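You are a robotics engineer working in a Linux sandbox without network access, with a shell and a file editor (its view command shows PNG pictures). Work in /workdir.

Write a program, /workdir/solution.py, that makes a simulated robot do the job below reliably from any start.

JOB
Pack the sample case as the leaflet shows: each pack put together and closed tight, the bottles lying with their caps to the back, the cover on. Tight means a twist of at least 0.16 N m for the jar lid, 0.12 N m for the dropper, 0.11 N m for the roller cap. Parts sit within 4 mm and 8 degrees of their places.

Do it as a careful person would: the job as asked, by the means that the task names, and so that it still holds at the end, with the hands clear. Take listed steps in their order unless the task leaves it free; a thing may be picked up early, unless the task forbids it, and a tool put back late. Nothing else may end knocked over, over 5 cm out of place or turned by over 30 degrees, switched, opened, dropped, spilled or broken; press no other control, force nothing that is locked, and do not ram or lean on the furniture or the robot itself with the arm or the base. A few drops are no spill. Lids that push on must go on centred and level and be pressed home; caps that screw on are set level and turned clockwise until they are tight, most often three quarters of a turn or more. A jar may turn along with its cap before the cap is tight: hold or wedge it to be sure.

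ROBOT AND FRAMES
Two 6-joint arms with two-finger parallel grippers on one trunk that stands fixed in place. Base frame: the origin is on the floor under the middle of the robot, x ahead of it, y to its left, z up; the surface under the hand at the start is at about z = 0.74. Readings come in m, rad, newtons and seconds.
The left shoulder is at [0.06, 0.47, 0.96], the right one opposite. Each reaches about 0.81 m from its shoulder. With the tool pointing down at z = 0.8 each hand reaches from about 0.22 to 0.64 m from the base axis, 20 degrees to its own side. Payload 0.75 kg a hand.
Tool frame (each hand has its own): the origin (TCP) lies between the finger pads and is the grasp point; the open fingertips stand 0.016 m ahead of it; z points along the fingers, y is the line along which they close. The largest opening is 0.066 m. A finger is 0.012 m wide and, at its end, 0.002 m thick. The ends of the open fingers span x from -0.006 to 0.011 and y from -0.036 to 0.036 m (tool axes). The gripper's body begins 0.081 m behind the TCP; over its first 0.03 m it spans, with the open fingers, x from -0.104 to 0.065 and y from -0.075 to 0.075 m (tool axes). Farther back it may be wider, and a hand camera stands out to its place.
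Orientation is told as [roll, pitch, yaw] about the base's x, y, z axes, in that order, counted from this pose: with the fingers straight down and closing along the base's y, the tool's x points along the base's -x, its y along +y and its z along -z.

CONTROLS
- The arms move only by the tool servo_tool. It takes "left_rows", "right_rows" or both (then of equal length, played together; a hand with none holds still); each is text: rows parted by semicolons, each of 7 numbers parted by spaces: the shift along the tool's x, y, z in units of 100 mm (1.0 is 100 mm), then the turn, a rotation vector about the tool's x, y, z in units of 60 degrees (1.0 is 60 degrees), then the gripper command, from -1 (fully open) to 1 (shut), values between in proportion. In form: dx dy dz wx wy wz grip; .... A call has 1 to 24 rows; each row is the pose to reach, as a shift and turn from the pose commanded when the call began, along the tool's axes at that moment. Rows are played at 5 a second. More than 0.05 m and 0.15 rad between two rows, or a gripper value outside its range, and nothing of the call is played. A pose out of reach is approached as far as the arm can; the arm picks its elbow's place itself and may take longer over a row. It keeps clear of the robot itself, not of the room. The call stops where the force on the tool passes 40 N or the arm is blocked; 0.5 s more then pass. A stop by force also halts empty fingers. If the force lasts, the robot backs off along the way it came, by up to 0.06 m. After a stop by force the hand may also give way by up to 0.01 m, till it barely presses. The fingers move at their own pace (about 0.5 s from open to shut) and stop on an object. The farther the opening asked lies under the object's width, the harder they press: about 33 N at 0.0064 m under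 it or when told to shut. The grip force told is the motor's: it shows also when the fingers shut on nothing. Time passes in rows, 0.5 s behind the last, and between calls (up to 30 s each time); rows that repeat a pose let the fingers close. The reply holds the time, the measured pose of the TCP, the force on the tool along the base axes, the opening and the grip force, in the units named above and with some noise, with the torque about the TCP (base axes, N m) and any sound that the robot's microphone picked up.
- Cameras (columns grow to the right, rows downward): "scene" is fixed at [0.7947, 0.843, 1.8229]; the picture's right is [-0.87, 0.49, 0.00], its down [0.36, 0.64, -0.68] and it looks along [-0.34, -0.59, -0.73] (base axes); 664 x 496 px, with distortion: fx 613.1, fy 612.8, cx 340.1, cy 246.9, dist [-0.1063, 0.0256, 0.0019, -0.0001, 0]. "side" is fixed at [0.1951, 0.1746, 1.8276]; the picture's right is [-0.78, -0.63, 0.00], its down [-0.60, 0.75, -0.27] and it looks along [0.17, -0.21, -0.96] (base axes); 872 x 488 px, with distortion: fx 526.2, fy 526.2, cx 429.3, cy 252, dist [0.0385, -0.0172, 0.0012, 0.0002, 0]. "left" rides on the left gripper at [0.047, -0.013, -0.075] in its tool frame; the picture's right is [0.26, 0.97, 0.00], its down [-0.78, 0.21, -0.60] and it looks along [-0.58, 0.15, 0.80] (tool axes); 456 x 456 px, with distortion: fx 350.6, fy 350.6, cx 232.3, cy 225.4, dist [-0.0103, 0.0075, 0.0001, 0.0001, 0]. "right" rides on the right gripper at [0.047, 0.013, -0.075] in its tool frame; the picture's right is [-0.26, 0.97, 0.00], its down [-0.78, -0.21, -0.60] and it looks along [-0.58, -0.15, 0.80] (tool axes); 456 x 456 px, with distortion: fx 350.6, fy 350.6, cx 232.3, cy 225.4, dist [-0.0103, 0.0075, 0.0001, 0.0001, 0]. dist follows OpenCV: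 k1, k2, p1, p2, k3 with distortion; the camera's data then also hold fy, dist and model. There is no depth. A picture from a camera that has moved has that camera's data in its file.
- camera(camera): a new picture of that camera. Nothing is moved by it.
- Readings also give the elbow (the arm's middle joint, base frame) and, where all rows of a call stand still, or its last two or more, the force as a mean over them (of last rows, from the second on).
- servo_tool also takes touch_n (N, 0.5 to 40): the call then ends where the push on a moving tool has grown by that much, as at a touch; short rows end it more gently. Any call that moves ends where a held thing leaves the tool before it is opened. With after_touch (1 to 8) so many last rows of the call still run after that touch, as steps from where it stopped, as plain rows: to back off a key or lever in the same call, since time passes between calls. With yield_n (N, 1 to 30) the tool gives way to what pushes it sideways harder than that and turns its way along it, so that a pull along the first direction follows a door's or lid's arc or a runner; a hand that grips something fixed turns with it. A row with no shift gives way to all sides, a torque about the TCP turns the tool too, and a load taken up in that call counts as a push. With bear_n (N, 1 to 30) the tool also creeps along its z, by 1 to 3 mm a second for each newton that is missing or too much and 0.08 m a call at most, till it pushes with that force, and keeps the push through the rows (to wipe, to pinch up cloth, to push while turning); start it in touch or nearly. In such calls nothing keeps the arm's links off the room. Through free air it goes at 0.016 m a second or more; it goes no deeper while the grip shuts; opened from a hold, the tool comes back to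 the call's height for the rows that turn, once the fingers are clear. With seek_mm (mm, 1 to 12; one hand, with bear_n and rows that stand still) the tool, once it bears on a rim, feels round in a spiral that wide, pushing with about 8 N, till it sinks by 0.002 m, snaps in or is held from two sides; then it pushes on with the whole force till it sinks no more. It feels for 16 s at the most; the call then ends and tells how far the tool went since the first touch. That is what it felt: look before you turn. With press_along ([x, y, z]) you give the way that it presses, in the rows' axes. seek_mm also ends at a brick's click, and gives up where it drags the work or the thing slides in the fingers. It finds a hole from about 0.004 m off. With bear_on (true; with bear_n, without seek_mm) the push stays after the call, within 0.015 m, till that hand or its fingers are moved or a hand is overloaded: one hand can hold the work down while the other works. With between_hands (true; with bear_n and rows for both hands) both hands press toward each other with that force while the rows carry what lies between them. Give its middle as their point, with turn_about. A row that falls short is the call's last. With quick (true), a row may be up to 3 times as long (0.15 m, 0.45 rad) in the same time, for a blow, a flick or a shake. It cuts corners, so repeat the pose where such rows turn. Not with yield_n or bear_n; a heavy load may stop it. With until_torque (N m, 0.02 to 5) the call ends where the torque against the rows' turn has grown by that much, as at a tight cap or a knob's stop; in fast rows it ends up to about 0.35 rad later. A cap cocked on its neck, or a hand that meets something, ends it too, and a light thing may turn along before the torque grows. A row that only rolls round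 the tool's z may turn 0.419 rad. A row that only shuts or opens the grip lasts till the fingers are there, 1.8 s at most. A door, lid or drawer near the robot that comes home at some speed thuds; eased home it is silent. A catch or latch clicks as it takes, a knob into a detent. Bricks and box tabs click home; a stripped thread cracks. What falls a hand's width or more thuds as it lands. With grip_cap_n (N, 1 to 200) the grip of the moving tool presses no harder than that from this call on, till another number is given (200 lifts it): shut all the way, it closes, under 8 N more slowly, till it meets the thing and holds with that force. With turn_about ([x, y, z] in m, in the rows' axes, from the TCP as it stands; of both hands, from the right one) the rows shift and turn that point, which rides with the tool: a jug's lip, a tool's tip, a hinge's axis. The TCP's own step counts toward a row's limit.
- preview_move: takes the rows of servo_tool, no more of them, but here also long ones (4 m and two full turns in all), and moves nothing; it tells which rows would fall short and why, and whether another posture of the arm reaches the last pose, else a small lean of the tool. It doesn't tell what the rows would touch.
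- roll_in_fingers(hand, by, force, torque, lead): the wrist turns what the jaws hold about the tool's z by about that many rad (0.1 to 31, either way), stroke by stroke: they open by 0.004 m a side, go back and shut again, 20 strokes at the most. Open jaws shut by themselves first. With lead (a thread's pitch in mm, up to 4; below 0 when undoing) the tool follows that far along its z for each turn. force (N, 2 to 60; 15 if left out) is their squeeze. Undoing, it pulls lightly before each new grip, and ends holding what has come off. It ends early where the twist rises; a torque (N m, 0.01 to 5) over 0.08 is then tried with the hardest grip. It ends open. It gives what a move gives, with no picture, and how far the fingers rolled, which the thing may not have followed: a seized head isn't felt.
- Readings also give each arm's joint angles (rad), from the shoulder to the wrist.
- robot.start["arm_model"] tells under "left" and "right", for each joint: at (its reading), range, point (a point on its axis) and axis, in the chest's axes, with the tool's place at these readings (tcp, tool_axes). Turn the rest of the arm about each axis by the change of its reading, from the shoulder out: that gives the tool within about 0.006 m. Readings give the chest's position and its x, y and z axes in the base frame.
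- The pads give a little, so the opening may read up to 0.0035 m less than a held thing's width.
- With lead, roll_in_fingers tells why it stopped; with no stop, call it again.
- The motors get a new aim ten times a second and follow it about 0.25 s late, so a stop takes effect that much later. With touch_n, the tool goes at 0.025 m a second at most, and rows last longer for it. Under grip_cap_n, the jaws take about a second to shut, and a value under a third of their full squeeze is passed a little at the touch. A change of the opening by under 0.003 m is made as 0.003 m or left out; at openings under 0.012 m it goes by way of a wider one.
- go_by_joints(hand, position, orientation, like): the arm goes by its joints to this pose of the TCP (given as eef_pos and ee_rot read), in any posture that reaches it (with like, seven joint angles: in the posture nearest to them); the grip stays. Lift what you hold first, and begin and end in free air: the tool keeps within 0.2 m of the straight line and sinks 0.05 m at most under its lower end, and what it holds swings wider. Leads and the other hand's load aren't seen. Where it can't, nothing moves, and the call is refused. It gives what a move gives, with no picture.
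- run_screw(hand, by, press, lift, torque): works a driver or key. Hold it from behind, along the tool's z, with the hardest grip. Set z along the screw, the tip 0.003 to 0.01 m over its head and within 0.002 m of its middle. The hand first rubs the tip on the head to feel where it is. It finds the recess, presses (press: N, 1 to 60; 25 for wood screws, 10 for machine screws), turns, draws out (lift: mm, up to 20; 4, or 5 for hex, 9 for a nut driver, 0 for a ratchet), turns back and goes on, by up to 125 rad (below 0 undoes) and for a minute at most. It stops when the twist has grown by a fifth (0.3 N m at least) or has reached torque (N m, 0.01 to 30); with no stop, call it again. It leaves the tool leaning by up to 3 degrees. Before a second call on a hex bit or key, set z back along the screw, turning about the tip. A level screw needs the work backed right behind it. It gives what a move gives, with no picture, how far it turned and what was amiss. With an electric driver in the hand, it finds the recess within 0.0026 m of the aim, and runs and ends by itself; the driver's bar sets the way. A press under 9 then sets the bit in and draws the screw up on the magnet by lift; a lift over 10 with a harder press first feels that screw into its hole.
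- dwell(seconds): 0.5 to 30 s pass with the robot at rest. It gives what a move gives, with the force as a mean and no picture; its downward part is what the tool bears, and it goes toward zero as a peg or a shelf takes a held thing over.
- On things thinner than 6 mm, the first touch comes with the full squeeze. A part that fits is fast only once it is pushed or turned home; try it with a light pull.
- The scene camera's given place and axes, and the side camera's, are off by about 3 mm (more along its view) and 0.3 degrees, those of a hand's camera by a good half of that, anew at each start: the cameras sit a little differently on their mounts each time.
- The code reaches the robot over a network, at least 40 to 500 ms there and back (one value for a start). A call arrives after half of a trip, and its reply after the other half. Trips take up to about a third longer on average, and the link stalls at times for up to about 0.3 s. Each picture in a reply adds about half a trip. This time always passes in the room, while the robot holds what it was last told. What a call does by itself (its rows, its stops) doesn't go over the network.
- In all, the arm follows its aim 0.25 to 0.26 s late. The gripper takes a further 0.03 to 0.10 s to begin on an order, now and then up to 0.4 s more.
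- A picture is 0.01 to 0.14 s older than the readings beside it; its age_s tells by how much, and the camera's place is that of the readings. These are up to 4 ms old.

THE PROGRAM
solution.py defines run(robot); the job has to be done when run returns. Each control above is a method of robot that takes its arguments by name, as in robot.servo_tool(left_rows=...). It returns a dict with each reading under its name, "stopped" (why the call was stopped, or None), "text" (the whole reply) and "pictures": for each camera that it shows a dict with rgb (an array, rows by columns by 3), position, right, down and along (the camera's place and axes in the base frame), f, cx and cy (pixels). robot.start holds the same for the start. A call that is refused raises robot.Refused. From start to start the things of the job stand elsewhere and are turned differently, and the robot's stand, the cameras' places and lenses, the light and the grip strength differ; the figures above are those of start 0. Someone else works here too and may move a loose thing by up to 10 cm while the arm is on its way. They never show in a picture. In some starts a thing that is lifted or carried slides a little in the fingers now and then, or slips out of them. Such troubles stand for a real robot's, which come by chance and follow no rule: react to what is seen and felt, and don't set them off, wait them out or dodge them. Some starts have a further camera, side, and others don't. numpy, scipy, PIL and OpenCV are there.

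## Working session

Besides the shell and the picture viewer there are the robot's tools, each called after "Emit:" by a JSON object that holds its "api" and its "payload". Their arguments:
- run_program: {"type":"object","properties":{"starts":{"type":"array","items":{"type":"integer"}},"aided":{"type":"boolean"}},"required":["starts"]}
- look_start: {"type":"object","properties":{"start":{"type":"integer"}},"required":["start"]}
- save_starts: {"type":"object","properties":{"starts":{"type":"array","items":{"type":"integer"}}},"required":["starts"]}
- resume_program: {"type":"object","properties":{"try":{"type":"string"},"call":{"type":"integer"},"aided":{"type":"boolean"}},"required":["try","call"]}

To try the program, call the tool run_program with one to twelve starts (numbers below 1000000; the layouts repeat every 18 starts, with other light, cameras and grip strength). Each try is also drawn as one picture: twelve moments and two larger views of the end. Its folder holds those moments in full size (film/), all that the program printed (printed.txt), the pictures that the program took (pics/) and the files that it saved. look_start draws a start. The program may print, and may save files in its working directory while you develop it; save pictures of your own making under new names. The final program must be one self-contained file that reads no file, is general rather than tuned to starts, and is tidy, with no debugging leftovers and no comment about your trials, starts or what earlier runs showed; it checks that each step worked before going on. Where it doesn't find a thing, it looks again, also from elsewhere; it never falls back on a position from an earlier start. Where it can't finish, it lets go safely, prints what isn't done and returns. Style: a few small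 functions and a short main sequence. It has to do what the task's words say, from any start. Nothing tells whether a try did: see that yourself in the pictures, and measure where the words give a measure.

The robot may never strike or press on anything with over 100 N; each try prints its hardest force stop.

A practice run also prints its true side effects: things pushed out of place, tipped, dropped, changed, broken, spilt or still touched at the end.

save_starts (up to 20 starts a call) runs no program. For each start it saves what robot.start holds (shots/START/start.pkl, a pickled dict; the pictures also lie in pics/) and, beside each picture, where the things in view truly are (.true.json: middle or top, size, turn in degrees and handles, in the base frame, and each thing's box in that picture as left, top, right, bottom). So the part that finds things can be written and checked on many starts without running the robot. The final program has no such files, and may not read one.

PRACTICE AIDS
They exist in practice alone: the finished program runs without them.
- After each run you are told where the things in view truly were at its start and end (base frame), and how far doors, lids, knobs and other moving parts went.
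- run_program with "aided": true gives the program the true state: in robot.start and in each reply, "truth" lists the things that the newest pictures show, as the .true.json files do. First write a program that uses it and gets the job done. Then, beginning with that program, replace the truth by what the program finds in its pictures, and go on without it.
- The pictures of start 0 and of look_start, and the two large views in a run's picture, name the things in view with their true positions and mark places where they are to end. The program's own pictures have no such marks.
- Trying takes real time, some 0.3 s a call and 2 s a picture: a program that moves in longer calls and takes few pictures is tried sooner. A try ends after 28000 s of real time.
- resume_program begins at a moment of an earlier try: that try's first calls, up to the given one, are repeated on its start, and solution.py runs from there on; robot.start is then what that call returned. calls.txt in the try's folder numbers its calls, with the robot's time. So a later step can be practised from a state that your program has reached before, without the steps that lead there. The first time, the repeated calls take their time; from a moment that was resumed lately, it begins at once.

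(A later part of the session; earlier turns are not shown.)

```bash
cd /workdir; cat src/k_find.py
```

```text
# ---------------------------------------------------------------- finding things

def scan(view, shape, pose, shifts, blur, but=(), most=60):
    """For each shift of the shape from pose: the share of its outline that lies on edges."""
    seen = inv(view.pose) @ pose
    points, tangents = view.outline(shape, seen, but)
    keep = slice(None, None, 1 + len(points) // most)
    poses = np.repeat([seen], len(shifts), 0)
    poses[:, :3, 3] += shifts @ view.pose[:3, :3]
    return view.agreement((points[keep], tangents[keep]), poses, blur) / max(len(points[keep]), 20)


def sweep(cell, view, thing, pose, reach, turns):
    """Puts a big thing where the picture shows it, within reach (m) and turns (rad) of pose; tells if it is there."""
    shifts = grid(span(reach, 4 * MM), span(reach, 4 * MM), [0])
    best = max((score.max(), *shifts[score.argmax()], 0, 0, yaw) for yaw in span(turns, 4 * MM / thing.shape.radius)
               for score in [scan(view, thing.shape, pose @ turn(Z * yaw), shifts, 1.5, [thing], 150)])
    thing.put(shift(best[1:4]) @ pose @ turn(best[4:]))
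    if adjust(cell, [view], resting(cell, thing), search=False)[0].evidence < 4.5:
        thing.lose()
    return thing.known


def find_case(cell):
    """Finds the board, the case and the leaflet with the scene camera, swinging the arms out of its way if need be."""
    board, case, leaflet = cell['board'], cell['case'], cell['leaflet']
    for waist in (0, 1.4, 0.7):
        for arm in cell.arms[::-1]:
            cell.travel(arm, arm.home - np.eye(6)[0] * waist * arm.side, alone=False)
        view = cell.look()
        if ((board.known or sweep(cell, view, board, shift([0.45, 0, BOARD_TOP]), 0.16, 8 * DEG))
                and sweep(cell, view, case, board.pose, 0.16, 25 * DEG)
                and (leaflet.known or sweep(cell, view, leaflet, board.pose @ shift(X * 0.25), 0.18, 15 * DEG))):
            return
    raise Trouble('found no case')


def look_at(cell, target, distances, merit, arms=None, lowest=0.09, count=25):
    """A picture of a spot by the nearer hand that can take one, from the side that has the most merit."""
    def worth(arm, q):
        return merit(unit((arm.tool(q) @ arm.mount)[:3, 3] - target)) - 0.05 * norm(q - arm.goal)

    for arm in sorted(arms or cell.arms, key=lambda arm: norm(arm.shoulder[:3, 3] - target)):
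        cell.park(cell.other(arm))
        cell.rise(arm)
        for farther in (1, 1.25):
            with cell.wary(lowest - 0.03):
                if options := looking_at(cell, arm, target, np.multiply(distances, farther), count, 1.0):
                    arm.grip = arm.grip if cell.held(arm) else WIDEST
                    cell.travel(arm, max(options, key=lambda q: worth(arm, q)))
                    return [cell.look(arm)]
    return []


def from_above(towards_eye):
    return -max(angle(towards_eye, Z), 0.45)


def look_twice(cell, target, distances=(0.16, 0.21), merit=from_above, arms=None):
    """Two pictures of a spot from different sides."""
    views = look_at(cell, target, distances, merit, arms)
    return views + [other for view in views for other in look_at(
        cell, target, distances, lambda towards_eye: min(0.8, angle(towards_eye, view.pose[:3, 3] - target)), arms)]


def survey(cell):
    """Pictures of the whole board and the table round it."""
    spots = [(x * (-1) ** row, y, 0) for row, y in enumerate(np.linspace(-0.5, 0.5, 8)) for x in (-0.1, 0.12)]
    return [view for spot in carry(cell['board'].pose, spots) for view in look_at(cell, spot, (0.27, 0.33), from_above)]


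BLUE, GREY, WOOD_GLOW = np.array([80, 105, 125]), (-0.08, 0.04), (0.07, -0.07, 0)
COLOURS = {
    'hanger': (-0.38, 0.48, 4.16), 'cup': (0.28, 0.12, 4.44), 'lid': (0.19, -0.19, 4.84), 'liner': (-0.09, 0.05, 5.53),
    'compact': (0.46, 0.43, 4.12), 'dropper bottle': (0.27, 0.05, 3.36), 'roller bottle': (-0.34, 0.77, 4.05),
    'perfume bottle': (-0.38, -0.07, 4.83), 'dropper': (-0.08, 0.04, 5.16), 'roller cap': (-0.07, 0.04, 3.79),
    'insert': (-0.08, 0.05, 5.25), 'perfume cap': (-0.06, 0, 5.1), 'jar': (-0.08, 0.04, 5.05),
}


def balance(cell, arm, views):
    """Sets the gains that make the board BLUE in a hand's camera."""
    spots, colours = carry(cell['board'].pose, grid(span(0.14, 0.02), span(0.42, 0.02), [0])), []
    for view in views:
        cell.furnish(view)
        points = carry(inv(view.pose), spots)
        colours.append(sample(view.rgb, view.project(points[view.inside(view.project(points)) & ~view.hidden(points)])))
    arm.gain = BLUE / np.median(np.vstack(colours), axis=0)


RIMS = {'jar': (26.2, 18), 'cup': (24, 28), 'liner': (23.6, 8), 'lid': (26.5, 16), 'perfume cap': (11.3, 27), 'cover': (11.7, 74)}
SPOTS = np.stack(np.meshgrid(np.arange(-0.16, 0.32, 0.005), np.arange(-0.64, 0.64, 0.005), [0], indexing='ij'), -1)[:, :, 0]


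def ground(cell, points):
    """The level of table, board or foam under these points."""
    def over(name):
        return (abs(carry(inv(cell[name].pose), points)[..., :2]) < cell[name].shape.corners.max(0)[:2]).all(-1)

    return np.where(over('case'), BOARD_TOP + FOAM_TOP * MM, np.where(over('board'), BOARD_TOP, TABLE_TOP))


def cue_map(cell, views, height, cue):
    """The mean of cue(view, points) over the near views, for points at this height over each spot of the table."""
    spots = carry(cell['board'].pose, SPOTS.reshape(-1, 3))
    spots[:, 2] = ground(cell, spots) + height
    sums, counts = np.zeros((2, len(spots)))
    for view in views:
        points = carry(inv(view.pose), spots)
        near = np.flatnonzero(view.inside(view.project(points), 8) & (norm(points, axis=1) < 0.5)
                              & (unit(view.pose[:3, 3] - spots)[:, 2] > 0.55))
        near = near[~view.hidden(points[near], extra=2 * MM)]
        if len(near):
            sums[near] += cue(view, points[near])
            counts[near] += 1
    return (sums / (counts + 0.5)).reshape(SPOTS.shape[:2])


def tints(view, points):
    """What a view shows at these points (in the camera's frame), in the terms of COLOURS."""
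    red, green, blue = np.log(sample(cv2.blur(view.rgb, (3, 3)), view.project(points)) * view.arm.gain + 12).T
    return np.c_[red - green, blue - green, green]


def colour_map(cell, views, colour, height, size):
    """How much each spot looks like the middle of a patch of this colour and size."""
    def likeness(view, points):
        glow = np.outer(ground(cell, carry(view.pose, points)) == TABLE_TOP, WOOD_GLOW)
        return np.exp(-0.5 * (((tints(view, points) - glow - colour) / spread) ** 2).sum(1))

    spread = [0.05 + 0.2 * norm(np.subtract(colour[:2], GREY))] * 2 + [0.45]
    alike = cue_map(cell, views, height, likeness)
    return cv2.GaussianBlur(alike, (0, 0), size / 0.01) - cv2.GaussianBlur(alike, (0, 0), size / 0.004)


def rim_map(cell, views, radius, height):
    """How clearly there is a level circle of this radius round each spot."""
    rim = ring(radius, 0, count=20)

    def roundness(view, points):
        poses = np.repeat([inv(view.pose)], len(points), 0)
        poses[:, :3, 3] = points
        return np.max([view.agreement((rim + nudge, np.cross(rim, Z)), poses, 1.5)
                       for nudge in grid([-1.25, 1.25], [-1.25, 1.25], [0]) * MM], axis=0) / len(rim)

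    return cue_map(cell, views, height, roundness)


def likely_spots(cell, thing, views):
    """The free places where the pictures most look like a thing; on the case only if it was last seen above the board."""
    for view in views:
        cell.furnish(view)
    low, size, high = np.sort(np.ptp(thing.shape.corners, axis=0)) / 2
    maps = [rim_map(cell, views, *np.multiply(RIMS[thing.name], MM))] if thing.name in RIMS else []
    if thing.name in COLOURS:
        maps.append(np.maximum(*(colour_map(cell, views, COLOURS[thing.name], z, size) for z in (low, high))))
    fallen = thing.last is not None and carry(thing.last, thing.shape.corners)[:, 2].min() > BOARD_TOP + 4 * MM
    found = []
    for scores in maps:
        for other in cell.known():
            if other.name not in ['board'] + ['case'] * int(fallen) and other.root not in cell.arms:
                corners = (carry(inv(cell['board'].pose) @ other.pose, other.shape.corners) - SPOTS[0, 0]) / 0.005
                cv2.fillConvexPoly(scores, cv2.convexHull(np.int32(corners[:, [1, 0]].round())), 0)
        for least in [0.35 * scores.max()] * 4:
            if scores.max() > least:
                spot = SPOTS.reshape(-1, 3)[scores.argmax()]
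                scores[norm(SPOTS - spot, axis=2) < 0.03] = 0
                found += [spot] * all(norm(spot - known) > 0.012 for known in found)
    return carry(cell['board'].pose, np.reshape(found, (-1, 3)))


def whole(cell, thing):
    """The shape of a thing with all that is on it."""
    parts = [piece + Z * part.local[2, 3] / MM for part in cell.on(thing) if part is not thing for piece in part.shape.pieces]
    return Shape(*thing.shape.pieces, *parts, step=3) if parts else thing.shape


def stances(cell, name, shape, spot):
    """Poses in which a shape may rest with its middle over a spot, listed by how far it is tipped (degrees)."""
    levels = np.unique(ground(cell, spot + ring(shape.radius + 5 * MM, 0, count=8)))
    width, _, height = np.ptp(shape.corners, axis=0)
    if name in ('hanger', 'cover'):
        options = [0] + [1] * (len(levels) > 1)
    else:
        options = [90] + [0] * (name != 'dropper') + [180] * ('bottle' not in name and name != 'dropper')
        options += [] if len(levels) == 1 and name not in ('insert', 'dropper') else [15, 30] if width > height else [75, 105]
    found = {}
    for tipped in options:
        lever = shape.radius * (np.sin(tipped * DEG) if shape.round else 1)
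        yaws = np.linspace(0, 2 * np.pi, int(2 * np.pi * lever / min(0.006, shape.radius / 4)) + 1, endpoint=False)
        for level in levels:
            found[tipped, level] = [screw([*spot[:2], level, 0, 0, yaw]) @ stance(shape, tipped)
                                    for yaw in yaws if 1 < tipped < 180 or yaw < np.pi]
    return found


def showing(views, spot, count=5):
    """The nearest views that show a spot."""
    points = [carry(inv(view.pose), spot)[None] for view in views]
    ranked = [(norm(point), k) for k, (view, point) in enumerate(zip(views, points))
              if view.inside(view.project(point), 20)[0] and not view.hidden(point, extra=4 * MM)[0]]
    return [views[k] for _, k in sorted(ranked)[:count]]


def weigh(cell, thing, guess, views, shifts, turns, aligned=False):
    """Fits a guess to the pictures and gives it their evidence; the thing stays unknown."""
    thing.put(guess.pose, guess.parent)
    match, = adjust(cell, views, Freedom(cell, thing, shifts, turns, shift(thing.middle)), wobble=1 - aligned, search=aligned)
    pose, thing.parent, thing.local = thing.pose, None, None
    for view in views:
        cell.furnish(view)
    return Guess(match.evidence * guess.evidence, pose, guess.parent)


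def is_vacant(cell, shape, pose):
    """Whether a shape at this pose leaves room for the parts that are known."""
    return all(min(other.distance(carry(pose, shape.skin)).min(),
                   shape.distance(carry(inv(pose) @ other.pose, other.shape.skin)).min()) > -4 * MM
               for other in cell.loose() if other.name in COLOURS)


def vote(views, shape, pose, across):
    """The sum of the views' scans over a square of shifts; all views but the first may be a step off."""
    first, *others = (scan(view, shape, pose, grid(across, across, [0]), 1.4, most=40) for view in views)
    return first + sum(0.2 * other + 0.8 * cv2.dilate(other.reshape(len(across), -1), None).ravel() for other in others)


def guess_near(cell, thing, spot, views):
    """The pose near a spot that the edges speak for most."""
    shape = whole(cell, thing)
    height = min(np.ptp(shape.corners, axis=0)) * (1.2 if thing.name == 'cover' else 0.5)
    views = showing(views, np.r_[spot[:2], ground(cell, spot) + height])
    across = span(min(0.01 + 0.3 * shape.radius, 0.026), 0.002)
    shifts, firsts, others = grid(across, across, [0]), [], []
    for (tipped, _), poses in stances(cell, thing.name, shape, spot).items() if views else ():
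        scores = np.array([vote(views, shape, pose, across) for pose in poses])
        for found in (firsts, others, others):
            k, j = np.unravel_index(scores.argmax(), scores.shape)
            found.append((scores[k, j], tipped, shift(shifts[j]) @ poses[k]))
            scores[np.ix_([pose[:3, 2] @ poses[k][:3, 2] > 0.7 for pose in poses], norm(shifts - shifts[j], axis=1) < 0.003)] = 0
    guesses = [weigh(cell, thing, Guess(1 if tipped in (0, 90) else 0.85, pose), views, [2, 2, 0.3 + tilt / 3], [tilt, tilt, 5])
               for _, tipped, pose in firsts + sorted(others, key=lambda row: -row[0])[:4]
               for tilt in [8 if tipped % 90 else 0.1]]
    return best_guess(guess for guess in guesses if is_vacant(cell, shape, guess.pose))


def align(cell, view, case):
    """Shifts a view so that it shows the case exactly where that is taken to be."""
    local = case.local
    adjust(cell, [view], Freedom(cell, case, [3, 3, 0.5], [0.3, 0.3, 0.6], shift(case.middle)))
    view.pose, case.local = local @ inv(case.local) @ view.pose, local


def perches(shape, pose, depth):
    """The poses in which a shape that has missed its pocket by a little rests with one end on the rim."""
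    corners = carry(pose, shape.corners)
    under = np.r_[carry(pose, shape.middle)[:2], corners[:, 2].min()]
    return [screw([*under + way * 5.5 * MM + Z * (depth - fall / 2), *np.cross(way, Z) * fall / length]) @ shift(-under) @ pose
            for way in (X, -X, Y, -Y) for fall in (depth, 1.7 * depth) if (length := np.ptp(corners @ way)) > 0.035]


def look_at_seat(cell, thing, seat):
    base, shape = cell[seat.base], whole(cell, thing)
    views = look_twice(cell, carry(seats(cell, seat)[0], shape.middle), np.array([0.14, 0.19]) + shape.radius)
    if not views:
        raise Trouble(f'found no way to look at the seat of the {thing.name}')
    if base.root in cell.loose():
        confirm(base.root, *adjust(cell, views, resting(cell, base.root, 4), wobble=1))
    return views


def guess_in_case(cell, thing, seat):
    """Looks till it is clear whether a thing lies in its place in the case or is perched on the rim."""
    case, shape, views = cell['case'], whole(cell, thing), []
    slack, turns = np.array([1.2, 1.2, 0.2]), np.array([0.5, 0.5, 1.2]) * MM / shape.radius / DEG
    for trust in (1, 1.15, 1.3):
        views += look_at_seat(cell, thing, seat)
        for view in views:
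            align(cell, view, case)
        pose = seats(cell, seat)[0]
        seated = weigh(cell, thing, Guess(trust, pose, case), views, slack, turns, True)
        perched = best_guess(weigh(cell, thing, Guess(0.85 * trust, perch), views, 1.35 * slack, 1.35 * turns, True)
                             for perch in perches(shape, pose, min(0.95 * seat.entry, 20 * MM)))
        note('seated?', thing.name, seated.evidence, perched.evidence)
        best = best_guess([seated._replace(pose=pose), perched])
        if best.evidence < 1.5 or best.evidence > CERTAIN and abs(seated.evidence - perched.evidence) > 0.8:
            break
    return best


COVERS = {'cup': ('jar', 12, 35), 'liner': ('cup', 12, 35), 'lid': ('liner', 12, 35), 'insert': ('roller bottle', 2.5, 66)}


def shows_gap(cell, views, thing, base):
    """Whether the mouth of the base has the colour of the part that this one should cover, whose outline is much the same."""
    if thing.name not in COVERS:
        return False
    under, radius, height = COVERS[thing.name]
    found = []
    for view in views:
        points = carry(base.seen(view), lathe((radius / 2, height), (radius, height)) * MM)
        found += list(tints(view, points)[view.inside(view.project(points)) & ~view.hidden(points, cell.on(base), 2 * MM)])
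    own, other = (norm((np.reshape(found, (-1, 3)) - COLOURS[name]) * [1, 1, 0.25], axis=1) for name in (thing.name, under))
    note('    gap?', thing.name, len(found), (other < own).sum())
    return (other < own).sum() > 0.6 * len(found)


def guess_seated(cell, thing, seat):
    """A guess that a lost thing is in a seat, if it was near that."""
    base = cell[seat.base]
    if not base.known or thing.last is None or norm((seats(cell, seat)[0] - thing.last)[:2, 3]) > 0.13:
        return Guess(0, None)
    if base.name == 'case':
        return guess_in_case(cell, thing, seat)
    views, pose = look_at_seat(cell, thing, seat), seats(cell, seat)[0]
    best = best_guess(weigh(cell, thing, Guess(1 - 20 * abs(up), raised(pose, up)), views, [2, 2, 1.3], [3, 3, 5])
                      for up in np.array([-4, 0, 4, 8]) * MM)
    note('seated?', thing.name, best.evidence)
    return Guess(0 if shows_gap(cell, views, thing, base) else best.evidence, pose, base)


HOLE_SHADE = {'roller cap': 0.055, 'perfume cap': 0.72}


def end_shades(cell, view, cap):
    """For the foot and the top of a cap: how squarely the view shows it, and how dark it is beside the surroundings."""
    adjust(cell, [view], resting(cell, cap))
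    around = np.median(sample(view.rgb, view.project(carry(inv(view.pose), cap.middle + ring(0.03, -0.01)))))
    ends, disc = [cap.seen(view) @ shift(Z * end * MM) for end in (0, 27)], lathe((1.5, 0), (3, 0), (4.5, 0)) * MM
    return [(side * unit(end[:3, 3]) @ end[:3, 2] * (1 - view.hidden(carry(end, disc), [cap]).mean()),
             np.percentile(sample(view.rgb, view.project(carry(end, disc))).mean(1), 25) / (around + 1))
            for side, end in zip((1, -1), ends)]


def turn_right_way(cell, cap):
    """Turns a lying cap end for end if its top is the darker one, which is the hole."""
    axis = cap.pose[:3, 2]
    views = [view for way in (axis, -axis) for view in look_at(
        cell, cap.middle, (0.17, 0.24), lambda towards_eye: 3 * min(towards_eye @ way, 0.75), lowest=0.05, count=100)]
    if ends := [max(end) for end in zip(*(end_shades(cell, view, cap) for view in views))]:
        foot, top = (shade if facing > 0.3 else HOLE_SHADE[cap.name] for facing, shade in ends)
        note('  ends', cap.name, np.array(ends), 'FLIP' if top < foot else '')
        [H.show(cell, view, [cap], f'ends_{cap.name}{k}'.replace(' ', '_'), 3, 50) for k, view in enumerate(views)]
        if top < foot:
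            cap.local = cap.local @ END_FOR_END


def find(cell, thing, views, enough, best=Guess(0, None)):
    """Puts a thing where the views and closer looks show it, if there is enough evidence."""
    guesses = [guess_near(cell, thing, spot, views) for spot in likely_spots(cell, thing, views)]
    for guess in sorted(guesses, key=lambda guess: -guess.evidence)[:3]:
        if guess.evidence > max(0.3, 0.4 * best.evidence):
            thing.put(guess.pose)
            spot = thing.middle
            views += look_twice(cell, spot)
            thing.local = None
            for view in views:
                cell.furnish(view)
            best = best_guess([best, guess_near(cell, thing, spot, views)])
    note('found', thing.name, np.array([guess.evidence for guess in guesses]), best.evidence)
    if best.evidence > enough:
        thing.put(best.pose, best.parent)
        H.check(cell, thing)
    return thing.known


def orient_caps(cell, things):
    for thing in things:
        if thing.name.endswith(' cap') and thing in cell.loose() and abs(thing.pose[2, 2]) < 0.5:
            turn_right_way(cell, thing)


def search(cell, thing):
    """Looks for a lost thing round where it was, and then all over the table."""
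    if thing.name == 'case':
        return find_case(cell)
    own = [] if thing.name == 'hanger' else [SEATS[thing.name]] + [HANGER] * (thing.name == 'dropper')
    seated = best_guess(guess_seated(cell, thing, seat) for seat in own)
    if seated.evidence > CERTAIN:
        return thing.put(seated.pose, seated.parent)
    spots = [] if thing.last is None else carry(thing.last, thing.shape.middle) * [1, 1, 0] + ring(0.06, BOARD_TOP, count=5)
    views = [view for spot in spots for view in look_at(cell, spot, (0.25, 0.3), from_above)]
    for enough in (CERTAIN, 3, 2.2):
        if views and find(cell, thing, views, enough, seated):
            return orient_caps(cell, [thing])
        views += survey(cell) if enough > 2.2 else []
    raise Trouble(f'cannot find the {thing.name}')


def review(cell, *things):
    """Looks whether the loose things round these are still where they were."""
    due = [other for other in cell.loose() if any(other.distance(thing.middle) < 0.22 for thing in things)]
    while due:
        first = min(due, key=lambda thing: thing.middle[1])
        spot = np.mean([thing.middle for thing in due if norm(thing.middle - first.middle) < 0.16], axis=0)
        for view in look_at(cell, spot, (0.27, 0.31), from_above):
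            for thing in [thing for thing in due if view.inside(view.project(carry(thing.seen(view), thing.shape.middle)), 40)]:
                local, middle = thing.local, thing.middle
                match, = adjust(cell, [view], resting(cell, thing))
                off, thing.local = norm(thing.middle - middle), local
                if match.count > 20:
                    due.remove(thing)
                    confirm(thing, match._replace(share=match.share - 0.2 * (off > 6 * MM)))
        due = [thing for thing in due if thing is not first]
```

```bash
cd /workdir; cat src/i_skills.py
```

```text
# ---------------------------------------------------------------- planning grasps

ROUND, SQUARE, FLAT = np.arange(0, 360, 15), np.arange(0, 360, 90), np.array([0, 180])
TOP, SIDE, BOTTOM = (0, 10, 20, 30), (90, 75, 105, 60, 120, 50, 130), (180, 170, 160, 150)
Grip = namedtuple('Grip', 'pose width bonus')
Way = namedtuple('Way', 'score pose start')
Plan = namedtuple('Plan', 'score arm grip way')


def grips(width, station, leans, back, azimuths=ROUND):
    """Tool poses in a thing's frame, the first lean preferred. Lean is 0 from its top, 90 from its side (degrees);
    the fingertips reach `back` past its axis at the height `station` (mm)."""
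    depth = shift(np.array([-3, 0, back - 16.4]) * MM)
    return [Grip(frame(Z * station * MM, heading(azimuth) * np.sin(lean * DEG) - Z * np.cos(lean * DEG),
                       heading(azimuth + side * np.pi / 2)) @ depth, width * MM, -0.05 * rank)
            for rank, lean in enumerate(leans) for azimuth in azimuths * DEG for side in ((1, -1) if lean % 180 else (1,))]


def watchful(options):
    """The grips from which the camera sees past the thing to what is under it; best if it looks a little aslant."""
    slants = [angle(grip.pose[:3, :3] @ (CAMERA[1][:3, 3] * [1, 0, 1] - PADS), Z) / DEG for grip in options]
    return [grip._replace(bonus=grip.bonus - 0.3 * (slant < 15)) for grip, slant in zip(options, slants) if slant < 60]


FITTING = {
    'jar': grips(51.2, 26, TOP, 8),
    'cup': grips(46.8, 27, TOP, 3),
    'liner': grips(46.6, 7, TOP, 2.5),
    'lid': grips(53.4, 12, TOP, 8),
    'dropper': watchful(grips(23, 11, TOP + (45, 60), 6)),
    'insert': watchful(grips(14.8, 13.5, (60, 70, 50), 4) + grips(14.8, 13.5, TOP, 4)),
    'roller cap': watchful(grips(20, 17, (60, 70, 50), 6) + grips(20, 17, TOP, 8)),
    'perfume cap': watchful(grips(22.6, 17, TOP, 8) + grips(22.6, 17, (60, 70, 50), 6)),
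    'dropper bottle': grips(32.2, 38, (120, 110, 100, 130), 4),
    'roller bottle': grips(19.8, 38, (120, 110, 100, 130), 4),
    'perfume bottle': grips(39.6, 40, (120, 110, 100, 130), 2, FLAT),
    'compact': grips(45.2, 14, TOP, 3, SQUARE),
    'cover': grips(23, 66, TOP + (40, 50), 7),
}
FOOT = {
    'jar': grips(51.2, 8, [180], 6),
    'cup': grips(40, 8, BOTTOM, 6),
    'liner': grips(32.5, 3, BOTTOM, 2.5),
    'lid': grips(53.4, 4, BOTTOM, 4),
    'dropper': grips(23, 6, SIDE, 6),
    'insert': grips(10.6, 3, BOTTOM, 3),
    'roller cap': grips(20, 6, BOTTOM, 5),
    'perfume cap': grips(22.6, 6, BOTTOM, 5),
    'dropper bottle': grips(32.2, 8, [180], 6),
    'roller bottle': grips(19.8, 8, [180], 6),
    'perfume bottle': grips(39.6, 8, BOTTOM, 6, FLAT),
    'compact': grips(45.2, 4, BOTTOM, 3, SQUARE),
    'cover': [],
}
CARRYING = {
    **FITTING,
    'jar': FITTING['jar'] + grips(51.2, 13, SIDE, 6),
    'cup': FITTING['cup'] + grips(40.4, 12, SIDE, 6),
    'lid': FITTING['lid'] + grips(53.4, 8.5, SIDE, 6),
    'dropper': FITTING['dropper'] + grips(23, 8.5, SIDE, 6),
    'insert': grips(14.8, 12, SIDE, 4) + grips(14.8, 13, TOP, 4),
    'roller cap': grips(20, 13.5, SIDE, 6) + grips(20, 17, TOP, 8),
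    'perfume cap': grips(22.6, 13.5, SIDE, 6) + grips(22.6, 17, TOP, 8),
    'dropper bottle': grips(32.2, 38, SIDE + (140, 40), 6),
    'roller bottle': grips(19.8, 38, SIDE + (140, 40, 30), 6),
    'perfume bottle': (grips(39.6, 42, SIDE + (140, 40), 5, FLAT) + grips(39.6, 54, TOP, 6, FLAT)
                       + grips(39.6, 18, (130, 140, 150), 5, FLAT)),
    'compact': FITTING['compact'] + grips(45.2, 9, SIDE, 0, SQUARE),
}
SQUEEZE = {'cup': 3 * MM, 'liner': 3 * MM}
LIFTS = {'dropper': 80 * MM, 'cover': 65 * MM}


def grips_on(cell, thing, table):
    """A thing's grips in one of these tables; once the lid is on, the jar is taken by that."""
    lid = cell['lid']
    if lid.parent is thing and table is not FOOT:
        return [grip._replace(pose=lid.local @ grip.pose) for grip in table['lid']]
    return table[thing.name]


def spun(pose, azimuths=ROUND):
    return [pose @ turn(Z * azimuth * DEG) for azimuth in azimuths]


def backed(pose, by=45 * MM):
    return pose @ shift(-Z * by)


def raised(pose, by):
    return shift(Z * by) @ pose


def lift(thing):
    return LIFTS.get(thing.name, 40 * MM)


def wide(grip, spare=16 * MM):
    return min(grip.width + spare, WIDEST)


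def ease(q):
    """From 1 for a posture far from all limits down to 0."""
    return min(1, *((q - LOWEST) / 0.4), *((HIGHEST - q) / 0.4)) - 0.05 * abs(q[3])


def best_way(cell, arm, poses, exits, opening, but=(), floor=-np.inf):
    """The best way to one of these tool poses, if any scores above floor; 2 is the most, for an easy posture with
    room round it. A straight move must be free to each of exits(pose), and the way starts at the first of them."""
    found = [(ease(q) - 0.3 * (1 + (pose @ arm.mount)[2, 2]), index, q)
             for index, pose in enumerate(poses) if (q := arm.posture(pose)) is not None]
    best, other, nothing = None, cell.other(arm), np.zeros((0, 3))
    ignored = [cell['board'], *but] + [other] * (not cell.pack(other))
    for score, index, q in sorted(found, reverse=True):
        if score + 1 <= floor:
            break
        lines = [arm.line(q, steps(poses[index], end)) for end in exits(poses[index])]
        if None in lines:
            continue
        balls = arm.balls(q, opening)
        above, aloft = (cell[name].distance(balls[:, :3]) - balls[:, 3] for name in ('board', 'case'))
        room = min(cell.clearance(arm, [q] + sum(lines, []), opening, nothing, ignored),
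                   np.minimum(above, aloft)[balls[:, 3] > 8 * MM].min())
        score = min(score, *(ease(line[-1]) + 0.2 for line in lines)) + min(room / (12 * MM), 1)
        if room > 1.5 * MM and score > floor and above.min() > 0.3 * MM:
            floor, best = score, Way(score, poses[index], lines[0][-1])
    return best


def way_down(cell, arm, thing, grip, goals, but=(), floor=-np.inf):
    """The best way to set a thing, held by this grip, at one of the goals; `but` are the things that it goes into."""
    def exits(at):
        return [raised(at, lift(thing)), backed(at, 30 * MM)] + [raised(step @ at, 12 * MM) for step in lead]

    case = cell['case']
    lead = [case.pose @ step @ inv(case.pose) for step in SEATS[thing.name].lead if case in but]
    return best_way(cell, arm, [goal @ grip.pose for goal in goals], exits, wide(grip, 8 * MM), [*cell.on(thing), *but], floor)


def holds(cell, arms, thing, options, pose):
    """The plans to take a thing that rests at pose, the best first."""
    def exits(at):
        return [backed(at), raised(at, lift(thing))]

    slant = 0.2 if thing.shape.round else 0.4
    upright = [grip for grip in options if abs(pose[2, :3] @ grip.pose[:3, 1]) < slant and pose[2, :3] @ grip.pose[:3, 2] < -0.3]
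    but = cell.on(thing.base) + [cell['case']] * bool(cell['case'].distance(carry(pose, thing.shape.middle) - Z * 15 * MM) < 0)
    found = [(arm, grip, best_way(cell, arm, [pose @ grip.pose], exits, wide(grip), but)) for arm in arms for grip in upright]
    return sorted((Plan(way.score + grip.bonus, arm, grip, way) for arm, grip, way in found if way), key=lambda plan: -plan.score)


def plan_move(cell, thing, plans, goals, but=(), floor=0.0):
    """The best of these holds for setting the thing at one of the goals, if it scores above floor."""
    best = None
    for plan in plans:
        down = plan.score > floor and way_down(cell, plan.arm, thing, plan.grip, goals, but, floor - plan.grip.bonus)
        if down:
            floor = min(plan.score, down.score + plan.grip.bonus)
            best = plan._replace(score=floor)
    return best


def stance(shape, tipped):
    """The pose of a shape that rests at the origin, tipped by 0 (standing), 90 (lying) or other degrees."""
    corners = carry(turn(Y * tipped * DEG), shape.corners)
    return shift(-(corners.min(0) + corners.max(0) * [1, 1, 0]) / [2, 2, 1]) @ turn(Y * tipped * DEG)


def rests(thing):
    """How far a thing may be tipped (degrees) when it is set down, the nearest to its present stance first."""
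    width, _, height = np.ptp(thing.shape.corners, axis=0)
    options = [90] if thing.name in ('dropper', 'insert') else [0, 180] if width > height else [0, 90]
    return sorted(options, key=lambda tipped: abs(tipped * DEG - angle(thing.pose[:3, 2], Z)))


def alike(thing, pose):
    """The poses in which a thing fills the same room."""
    return spun(pose, ROUND if thing.shape.round and abs(pose[2, 2]) < 0.5 else FLAT)


def free_places(cell, thing, tipped, count=400):
    """Random poses on the board that leave room round the thing."""
    others = [row for row in cell.obstacles(None, [cell['board'], *cell.on(thing)]) if row[0] is not TABLE]
    skin = np.vstack([carry(inv(thing.pose) @ part.pose, part.shape.skin) for part in cell.on(thing)])
    for _ in range(count):
        x, y, yaw = cell.random.uniform(-1, 1, 3) * [0.14, 0.42, np.pi]
        place = screw([x, y, 0, 0, 0, yaw]) @ stance(thing.shape, tipped)
        points = carry(cell['board'].pose @ place, skin)
        if ((abs(carry(place, skin)[:, :2]) < [0.148, 0.42]).all()
                and all(shape.distance(carry(back, points)).min() > 18 * MM for shape, _, back in others)):
            yield cell['board'].pose @ place


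# ---------------------------------------------------------------- taking and setting down

def creep_to(arm, pose, along):
    """Goes the last stretch to pose, making up the lag on the way."""
    arm.move(shift(-along * 8 * MM) @ pose)
    arm.correct()
    arm.move(shift(-along * 3 * MM) @ pose, 0.03)
    arm.correct()
    arm.move(pose, 0.03)


def close_on(arm, thing, grip):
    """Goes in from the side of the grip, shuts the fingers and tells if the thing is between them."""
    creep_to(arm, thing.pose @ grip.pose, arm.aim[:3, 2])
    arm.grip = grip.width - SQUEEZE.get(thing.name, grip.width)
    arm.play([arm.goal] * 5)
    note('  closed on', thing.name, arm.opening * 1000, arm.lag * 1000)
    return arm.holding and -2.6 * MM < arm.opening - grip.width < 2 * MM


def centred(arm, thing):
    """The pose in the hand of a thing that the fingers have drawn to the middle between them."""
    local = inv(arm.pose) @ thing.pose
    return shift(-Y * carry(local, Z * np.clip((PADS - local[:3, 3]) @ local[:3, 2], 0, 0.08))[1]) @ local


def approach(cell, arm, way, opening):
    """Goes to the start of a way and takes a picture from there."""
    cell.park(cell.other(arm))
    arm.grip = opening
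    cell.travel(arm, way.start)
    return cell.look(arm)


def grasp(cell, thing, plan):
    note('grasp', thing.name, plan.arm.name, plan.score, plan.way.start)
    base, view = thing.base, approach(cell, plan.arm, plan.way, wide(plan.grip))
    confirm(base, *adjust(cell, [view], resting(cell, base)))
    H.check(cell, base)
    if not close_on(plan.arm, thing, plan.grip):
        base.lose()
        raise Trouble(f'missed the {thing.name}')


def lift_off(cell, arm, thing):
    thing.parent, thing.local = arm, centred(arm, thing)
    arm.move(raised(arm.aim, lift(thing)))
    measure_held(cell, cell.look(arm), thing)


def lower(arm, pose):
    """Goes down to pose in short steps, or till something holds the hand up; gives how far above pose it is."""
    lags = []  # dev
    for step in steps(arm.aim, pose, 4 * MM):
        lags.append(arm.lag[2] * 1000)  # dev
        if arm.lag[2] < -4.5 * MM:
            break
        arm.move(step, 0.011)
    note('    lowered', np.array(lags).round(1), arm.lag * 1000, 'tips', ((arm.balls(arm.q) @ [0, 0, 1, -1]).min() - BOARD_TOP) * 1000, 'over', (arm.pose[2, 3] - pose[2, 3]) * 1000)
    return arm.pose[2, 3] - pose[2, 3]


def present_grip(thing):
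    return Grip(inv(thing.local), thing.root.opening, 0)


def carry_over(cell, thing, goals, but=()):
    """Brings a held thing above the goal that suits the arm best; gives that goal and a picture from there."""
    arm = thing.root
    way = way_down(cell, arm, thing, present_grip(thing), goals, but)
    if not way:
        raise Trouble(f'found no way to set the {thing.name} down')
    cell.travel(arm, way.start)
    goal, view = way.pose @ thing.local, cell.look(arm)
    measure_held(cell, view, thing)
    return goal, view


def set_down(cell, thing, goals):
    arm, (goal, _) = thing.root, carry_over(cell, thing, goals)
    arm.move(raised(goal @ inv(thing.local), 6 * MM))
    arm.settle()
    lower(arm, raised(goal @ inv(thing.local), -1.5 * MM))
    let_go(arm, thing, goal)


def let_go(arm, thing, pose, parent=None, rise=0.0):
    arm.move(raised(arm.aim, rise - arm.lag[2]))
    thing.put(pose, parent)
    release(arm, 30 * MM)


def release(arm, back=45 * MM):
    arm.set_grip(arm.opening + 8 * MM)
    arm.move(backed(arm.aim, back))


def put_aside(cell, thing):
    """Sets a held thing down at a free place, if need be from a little above it; tells if there was a way."""
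    for drop, tipped in itertools.product((0, 3 * MM, 6 * MM), rests(thing)):
        goals = [raised(goal, drop) for pose in free_places(cell, thing, tipped, 150) for goal in alike(thing, pose)]
        if way_down(cell, thing.root, thing, present_grip(thing), goals):
            set_down(cell, thing, goals)
            thing.put(raised(thing.pose, -drop))
            return True
    return False


def put_ready(cell, thing, rate):
    """Sets a held thing down at a free place that rates well; tells if there was one."""
    for pose in (pose for tipped in rests(thing) if tipped < 180 for pose in free_places(cell, thing, tipped)):
        if way_down(cell, thing.root, thing, present_grip(thing), alike(thing, pose), floor=0.5) and rate(pose) > 0.9:
            set_down(cell, thing, alike(thing, pose))
            return True
    return False


def relocate(cell, thing, tipped, rate, floor):
    """Sets a thing down at a free place, if one rates above floor and an arm can take it there; with a low floor, by any grip."""
    empty_hands(cell)
    plans, best = holds(cell, cell.arms, thing, grips_on(cell, thing, CARRYING), thing.pose), None
    if floor <= 0.3:
        plans = [plan._replace(score=plan.score + max(0, 1.2 - plans[0].score)) for plan in plans]
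    for pose in free_places(cell, thing, tipped):
        if floor > min(1.6, plans[0].score - 0.1 if plans else 0):
            break
        plan = plan_move(cell, thing, plans, alike(thing, pose), floor=floor)
        score = plan and min(plan.score, rate(pose))
        if plan and score > floor:
            best, floor = (plan, pose), score + 0.05
    note('relocate', thing.name, floor, best and best[1][:3, 3])
    if best:
        grasp(cell, thing, best[0])
        lift_off(cell, best[0].arm, thing)
        set_down(cell, thing, alike(thing, best[1]))
    return bool(best)


def make_room(cell, thing):
    """Moves the nearest loose part away from a thing that is hemmed in."""
    parts = [part for part in cell.loose() if part is not thing and part.name in CARRYING and part.distance(thing.middle) < 0.08]
    return any(relocate(cell, part, rests(part)[0], lambda pose: 1.7 * (norm(pose[:3, 3] - thing.middle) > 0.14), 0.3)
               for part in sorted(parts, key=lambda part: part.distance(thing.middle)))
```

```bash
cd /workdir; cat src/j_joints.py
```

```text
# ---------------------------------------------------------------- putting things together

Seat = namedtuple('Seat', 'base poses entry play lead doubt', defaults=[(), 0])


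def on_axis(base, foot, entry, play):
    """A round seat: the height of the thing's foot in it, how much higher the thing is clear of it,
    and under what height it counts as being in (mm)."""
    return Seat(base, spun(shift(Z * foot * MM)), entry * MM, play * MM)


def laid(y, foot, axis, turns, entry, play, dip):
    """The pocket of a pack. With a dip (degrees), the cap goes in first and is slid up to the pocket's end."""
    middle = np.array([0, y, axis]) * MM
    lead = [shift(middle + np.array([x, 0, 8.5]) * MM) @ turn(Y * dip * DEG) @ shift(-middle) for x in (-3.5, 3) if dip]
    return Seat('case', spun(shift(middle + X * foot * MM) @ turn(Y * np.pi / 2), turns), entry * MM, play * MM, lead)


SEATS = {
    'jar': Seat('case', spun(shift(np.array([34, 84, 12]) * MM)), 14 * MM, 9 * MM),
    'cup': on_axis('jar', 5, 27, 15),
    'liner': on_axis('jar', 27, 6, 10),
    'lid': on_axis('jar', 27.5, 8, 6),
    'dropper': on_axis('dropper bottle', 65, 63, 9),
    'insert': on_axis('roller bottle', 56, 7, 8)._replace(doubt=3.5 * MM),
    'roller cap': on_axis('roller bottle', 56.5, 19, 6.5),
    'perfume cap': on_axis('perfume bottle', 62, 20, 6),
    'dropper bottle': laid(18, -51, 29, ROUND, 14, 11.5, 0),
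    'roller bottle': laid(-29, -37.7, 27, ROUND, 10, 8.5, 9),
    'perfume bottle': laid(-83, -43, 26, FLAT, 13, 8.5, 9),
    'compact': Seat('case', spun(shift(np.array([-38, 84, 17]) * MM), SQUARE), 9 * MM, 7 * MM),
    'cover': Seat('case', spun(shift(Z * 6 * MM) @ turn(Z * np.pi / 2), FLAT), 48 * MM, 10 * MM),
}
HANGER = on_axis('hanger', 64.5, 52, 9)
END_FOR_END = shift(Z * 27 * MM) @ turn(X * np.pi)


def seats(cell, seat):
    return [cell[seat.base].pose @ pose for pose in seat.poses]


def measure_cover(cell, views, cover, case):
    """Measures the held cover against the case; it may have turned round its knob as well as tipped."""
    confirm(case, *adjust(cell, views, resting(cell, case, 2, 1), wobble=1))
    for view in views:
        align(cell, view, case)
    for turns in ([0.5, 0.5, 4], [0.5, 3, 0.5], [0.5, 0.5, 2]):
        axes = frame(carry(cover.root.pose, PADS), cover.pose[:3, 2], cover.root.pose[:3, 1])
        adjust(cell, views, Freedom(cell, cover, [1.5] * 3, turns, axes))


def watch(cell, view, thing, case):
    """Measures a held thing and the case under it, from two sides, with the other hand's camera."""
    other = cell.other(thing.root)
    views = look_twice(cell, thing.middle - Z * 30 * MM, (0.25, 0.3) + thing.shape.radius * np.array([0.55, 0.7]),
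                       lambda towards_eye: -towards_eye[2], [other])
    cell.park(other)
    if thing.name == 'cover' and views:
        measure_cover(cell, views, thing, case)
    else:
        for search in (True, False) if views else ():
            freedom = Freedom(cell, thing, [1.5] * 3, [0.55, 3, 0.55], thing.root.pose @ shift(PADS))
            confirm(case, adjust(cell, views, freedom, resting(cell, case, 2, 1), wobble=1, search=search)[1])
        for search in (not views, False):
            adjust(cell, [view] + views, in_hand(cell, thing), resting(cell, case, 2, 1), wobble=2, search=search)
    [H.show(cell, view, cell.on(thing) + [case], f'mate_{thing.name}{k}', 1, 228) for k, view in enumerate([view] + views)]


def peer(cell, view, thing, base, close):
    """Measures a held thing and what stands under it, from where the hand is and again from the pose `close` on the base."""
    arm = thing.root
    confirm(base.root, *adjust(cell, [view], resting(cell, base.root)))
    arm.move(base.pose @ close @ inv(thing.local))
    arm.settle()
    views, held = [view, cell.look(arm)], thing.local
    measure_held(cell, views[1], thing)
    if norm(small_step(held, thing.local) / np.repeat([1.5 * MM, 3 * DEG], 3)) > 1:
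        del views[0]
    adjust(cell, views, in_hand(cell, thing, 0.7), resting(cell, base.root, 1, 1.2 if len(views) > 1 else 0.1))
    H.show(cell, views[-1], [thing, base], 'mate_' + thing.name, 1, 228)


def line_up(cell, thing, seat):
    """Brings a held thing over its seat and measures both; gives the pose that it is to have in the seat's base."""
    base = cell[seat.base]
    goal, view = carry_over(cell, thing, seats(cell, seat), cell.on(base.root))
    local = inv(base.pose) @ goal
    if base.name == 'case':
        watch(cell, view, thing, base)
    else:
        peer(cell, view, thing, base, raised(local, seat.entry + 5 * MM))
    H.check(cell, thing, base)
    return local


def mate(cell, thing, seat):
    """Lowers a held thing into a seat and lets go. Where it lands on the rim, it tries a little to the side; where
    its height leaves doubt, it feels for the rim to compare. A cap that goes on nowhere at all is upside down."""
    def feel(along, across):
        aside = [shift((along * ahead + across * np.cross(Z, ahead)) * 1.5 * MM) @ pose for pose in path]
        arm.move(raised(aside[0], min(seat.entry + MM, arm.pose[2, 3] - path[-1][2, 3]) + 3 * MM), 0.03)
        arm.settle(free=Z)
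        gaps.append([lower(arm, pose) for pose in aside][-1])
        return gaps[-1]

    arm, base, gaps = thing.root, cell[seat.base], []
    height, cell.heard = base.root.pose[2, 3], ''
    local = line_up(cell, thing, seat)
    path = [base.pose @ step @ local @ inv(thing.local) for step in (*seat.lead, shift(-Z * MM))]
    base.root.local[2, 3] = height
    ahead = unit((path[-1] @ arm.mount)[:3, 2] * [1, 1, 0])
    for along, across in ((0, 0), (1, 0), (-1, 0), (0, 1), (0, -1), (2, 0), (-2, 0), (1, 1), (-1, -1), (1, -1), (-1, 1)):
        gap = feel(along, across)
        if gap < seat.play - seat.doubt or gap < seat.play and feel(along, across + 2.7) - feel(along, across) > 3.5 * MM:
            let_go(arm, thing, base.pose @ local, base, 1.5 * MM * ('bottle' in thing.name) - 2 * MM * ('bottle' in base.name))
            return check_seat(cell, arm, thing, seat)
    if thing.name.endswith(' cap') and min(gaps) > seat.entry - MM:
        thing.local = thing.local @ END_FOR_END
    raise Trouble(f'the {thing.name} did not go into its seat')


def shows_seated(cell, view, thing):
    if thing.root.name != 'case':
        adjust(cell, [view], resting(cell, thing.root, 4))
    local, middle = thing.local, thing.middle
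    match, = adjust(cell, [view], Freedom(cell, thing, [1.5] * 3, [0.3] * 3, shift(middle)))
    off, thing.local = norm(thing.middle - middle), local
    H.show(cell, view, [thing], 'seated_' + thing.name, 1, 228)
    return match.share > 0.25 and off < 4.5 * MM and not shows_gap(cell, [view], thing, thing.parent)


def check_seat(cell, arm, thing, seat):
    """Makes sure that a thing sits in its seat: from two sides if that is in the case or if there is doubt."""
    if seat.base == 'case' or not shows_seated(cell, cell.look(arm), thing):
        thing.lose()
        guess = guess_seated(cell, thing, seat)
        if guess.evidence > CERTAIN:
            thing.put(guess.pose, guess.parent)
    H.check(cell, thing)
    if thing.parent is not cell[seat.base]:
        raise Trouble(f'the {thing.name} does not seem to be in its seat')


def empty_hands(cell, but=None):
    """Sets down whatever the hands hold."""
    for arm in cell.arms:
        if (thing := cell.held(arm)) in (None, but) or put_aside(cell, thing):
            continue
        if thing.name == 'dropper' and cell['hanger'].known:
            mate(cell, thing, HANGER)
        elif not (hand_over(cell, thing, grips_on(cell, thing, CARRYING)) and put_aside(cell, thing)):
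            raise Trouble(f'found no place for the {thing.name}')


def way_on_top(cell, arm, thing, pose, height, opening):
    """The best way to bring the fingertips, straight down, to this height (mm) over a thing standing at pose."""
    return best_way(cell, arm, [pose @ grip.pose for grip in grips(0, height, [0], 0)], lambda at: [backed(at)], opening,
                    cell.on(thing.base))


def press_in(cell, arm, thing, height, opening):
    """Presses a push fit with the fingertips, harder and harder till it snaps in."""
    base = thing.parent
    way = way_on_top(cell, arm, thing, thing.pose, height, opening)
    if not way:
        raise Trouble(f'found no way to press on the {thing.name}')
    local = inv(thing.pose) @ way.pose
    view = approach(cell, arm, way, 30 * MM)
    confirm(base, *adjust(cell, [view], resting(cell, base)))
    arm.set_grip(opening)
    creep_to(arm, raised(thing.pose @ local, 3 * MM), -Z)
    lower(arm, raised(thing.pose @ local, -4 * MM))
    for force in range(4, 44, 3):
        if 'snap' in cell.heard or arm.force[2] > 33:
            break
        arm.press(-Z * force)
        note('    press', force, arm.force, (inv(base.pose) @ arm.pose)[:3, 3] * 1000, cell.heard)
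    arm.press(np.zeros(3))
    arm.move(backed(arm.aim))
    if 'snap' not in cell.heard:
        thing.lose()
        raise Trouble(f'the {thing.name} did not snap in')


def turned_about(axis, by, tool):
    """The tool's pose after a turn, clockwise as the tool sees it, about the z of the pose `axis`."""
    return axis @ turn(Z * np.sign(tool[:3, 2] @ axis[:3, 2]) * by) @ inv(axis) @ tool


def turning(tool, axis, by):
    return [turned_about(axis, share, tool) for share in np.arange(0.14, by, 0.14)]


def stroke(cell, arm, pose, cap):
    """As much of a turn of the cap as the arm can make from this pose."""
    poses, q = turning(pose, cap.pose, 5.8), arm.posture(pose)
    for count, step in enumerate(poses):
        path = arm.line(q, [step])
        if not path or ease(path[0]) < 0.1 or count % 3 == 0 and cell.clearance(arm, path, but=cell.on(cap.root)) < 5 * MM:
            return poses[:count]
        q = path[0]
    return poses


def run_down(cell, arm, cap):
    """Starts a cap on its thread, as far as one stroke goes, and lifts the pack by it."""
    plans = holds(cell, [arm], cap, [grip for grip in FITTING[cap.name] if grip.pose[2, 2] < -0.8], cap.pose)
    if not plans:
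        raise Trouble(f'found no way to turn the {cap.name}')
    plan = max(plans, key=lambda plan: len(stroke(cell, arm, plan.way.pose, cap)) / 10 + plan.score)
    grasp(cell, cap, plan)
    poses = stroke(cell, arm, arm.aim, cap)
    arm.press(-Z * 7)
    z0 = arm.pose[2, 3]  # dev
    arm.follow(poses)
    note('  stroke', len(poses) * 8, (arm.pose[2, 3] - z0) * 1000, arm.torque[2])
    arm.press(np.zeros(3))
    lift_off(cell, arm, cap.parent)


# ---------------------------------------------------------------- work with both hands

@contextmanager
def imagined(arm, q):
    real, arm.q = arm.q, q
    try:
        yield
    finally:
        arm.q = real


def meeting(cell, thing, options, rolling):
    """A posture for the hand that carries a thing, and a plan for the other hand to take hold of it in the air."""
    giver, best, floor = thing.root, None, 0.0
    for count in range(8000):
        middle = cell['board'].pose[:3, 3] + cell.random.uniform([-0.13, -0.1, 0.14], [0, 0.1, 0.3])
        pose = shift(middle) @ turn(Rotation.random(rng=cell.random).as_rotvec()) @ shift(-thing.shape.middle)
        q = giver.posture(pose @ inv(thing.local), 0.3)
        if floor > 1.7 - count / 5000:
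            break
        if q is None or pose[2, 2] < 0.1 or giver.line(q, steps(giver.tool(q), backed(giver.tool(q)))) is None:
            continue
        with imagined(giver, q):
            for grip in options:
                if plan := plan_hold(cell, thing, grip, rolling, floor):
                    best, floor = (q, plan), plan.score
    note('meeting', count, floor, best and best[0], best and best[1].way.start)
    return best


def plan_hold(cell, thing, grip, rolling, floor):
    """A plan for the free hand to take this grip on a carried thing, with room for a whole stroke if it is to roll."""
    giver, pose, nothing = thing.root, thing.pose @ grip.pose, np.zeros((0, 3))
    taker = cell.other(giver)
    q = taker.posture(pose)
    if q is None or rolling and not -2.9 < q[5] < -2.6:
        return None
    way = best_way(cell, taker, [pose], lambda at: [backed(at)], wide(grip), cell.on(thing), floor - grip.bonus - 0.5 * rolling)
    sweep = way and taker.line(q, turning(pose, thing.pose, 5.6) if rolling else [pose])
    if not sweep or cell.clearance(taker, sweep[::3], wide(grip), nothing, cell.on(thing)) < 4 * MM:
        return None
    with imagined(taker, q):
        leaving = giver.line(giver.q, steps(giver.pose, backed(giver.pose)))
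        if cell.clearance(giver, [giver.q] + leaving, giver.opening + 8 * MM, nothing) > 2 * MM:
            return Plan(way.score + grip.bonus + 0.5 * rolling, taker, grip, way)


def hold_too(cell, thing, plan):
    """The free hand takes hold of what the other one carries; gives the thing's pose in that hand, or None if it misses."""
    view, local, seen = approach(cell, plan.arm, plan.way, wide(plan.grip)), thing.local, Thing(thing.name, thing.shape)
    adjust(cell, [view], in_other_hand(cell, thing))
    H.show(cell, view, cell.on(thing), 'hold_' + thing.name, 1, 228)
    seen.local, thing.local = thing.pose, local
    return centred(plan.arm, seen) if close_on(plan.arm, seen, plan.grip) else None


def hand_over(cell, thing, options):
    """Passes a thing to the other hand, if that can take one of these grips."""
    options = [grip for grip in options if angle(grip.pose[:3, 2], thing.local[2, :3]) > 65 * DEG]
    giver, (q, plan) = thing.root, options and meeting(cell, thing, options, False) or (None, None)
    if plan:
        cell.travel(giver, q)
        measure_held(cell, cell.look(giver), thing)
        if (local := hold_too(cell, thing, plan)) is None:
            raise Trouble(f'missed the {thing.name} in the other hand')
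        thing.parent, thing.local = plan.arm, local
        release(giver)
        measure_held(cell, cell.look(plan.arm), thing)
    return bool(plan)


def regrip(cell, thing, goals, but, rate):
    """Brings a badly held thing a step nearer to the goals: into the other hand, or down at a place that rates well."""
    taker = cell.other(thing.root)
    fitting = [grip for grip in grips_on(cell, thing, FITTING)
               if way_down(cell, taker, thing, grip, goals, [*but, thing.root], 0.7)]
    return (hand_over(cell, thing, fitting) or put_ready(cell, thing, rate)
            or hand_over(cell, thing, FOOT[thing.name]) or hand_over(cell, thing, grips_on(cell, thing, CARRYING)))


def twist_tight(arm, giver, axis, twist):
    """Turns in short steps till the two wrists feel clearly more than this twist, or slip at a little more."""
    felt, turned, start, tight = [0.0] * 6, 0.0, arm.aim, False
    while not tight and turned < 5.6:
        turned += 0.06 if felt[-1] > twist + 0.03 else 0.14
        path = arm.line(arm.goal, [turned_about(axis, turned, start)])
        if not path or path[0][5] > 2.8:
            break
        arm.play(path)
        felt.append((giver.torque - arm.torque) @ arm.pose[:3, 2] / 2)
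        tight = np.mean(felt[-2:]) > twist + 0.12 or np.mean(felt[-6:]) > twist + 0.02 and min(felt[-6:]) > 0.7 * twist
    note('  felt', np.array(felt[6:]), giver.opening * 1000, arm.opening * 1000)
    return tight


def tighten(cell, cap, twist):
    """One hand holds the cap while the other turns the foot of the pack; gives the pack's pose in that one."""
    pack, giver = cap.parent, cap.root
    q, plan = meeting(cell, pack, FOOT[pack.name], True) or (None, None)
    if not plan:
        raise Trouble(f'found no way to hold the {pack.name} in both hands')
    cell.travel(giver, q)
    measure_held(cell, cell.look(giver), pack)
    for _ in range(4):
        if (local := hold_too(cell, pack, plan)) is None:
            if not plan.arm.holding:
                cap.put(cap.pose, giver)
                pack.lose()
            raise Trouble(f'missed the {pack.name} under its cap')
        if twist_tight(plan.arm, giver, plan.arm.aim @ local, twist):
            return local
        release(plan.arm)
    raise Trouble(f'the {cap.name} did not get tight')
```

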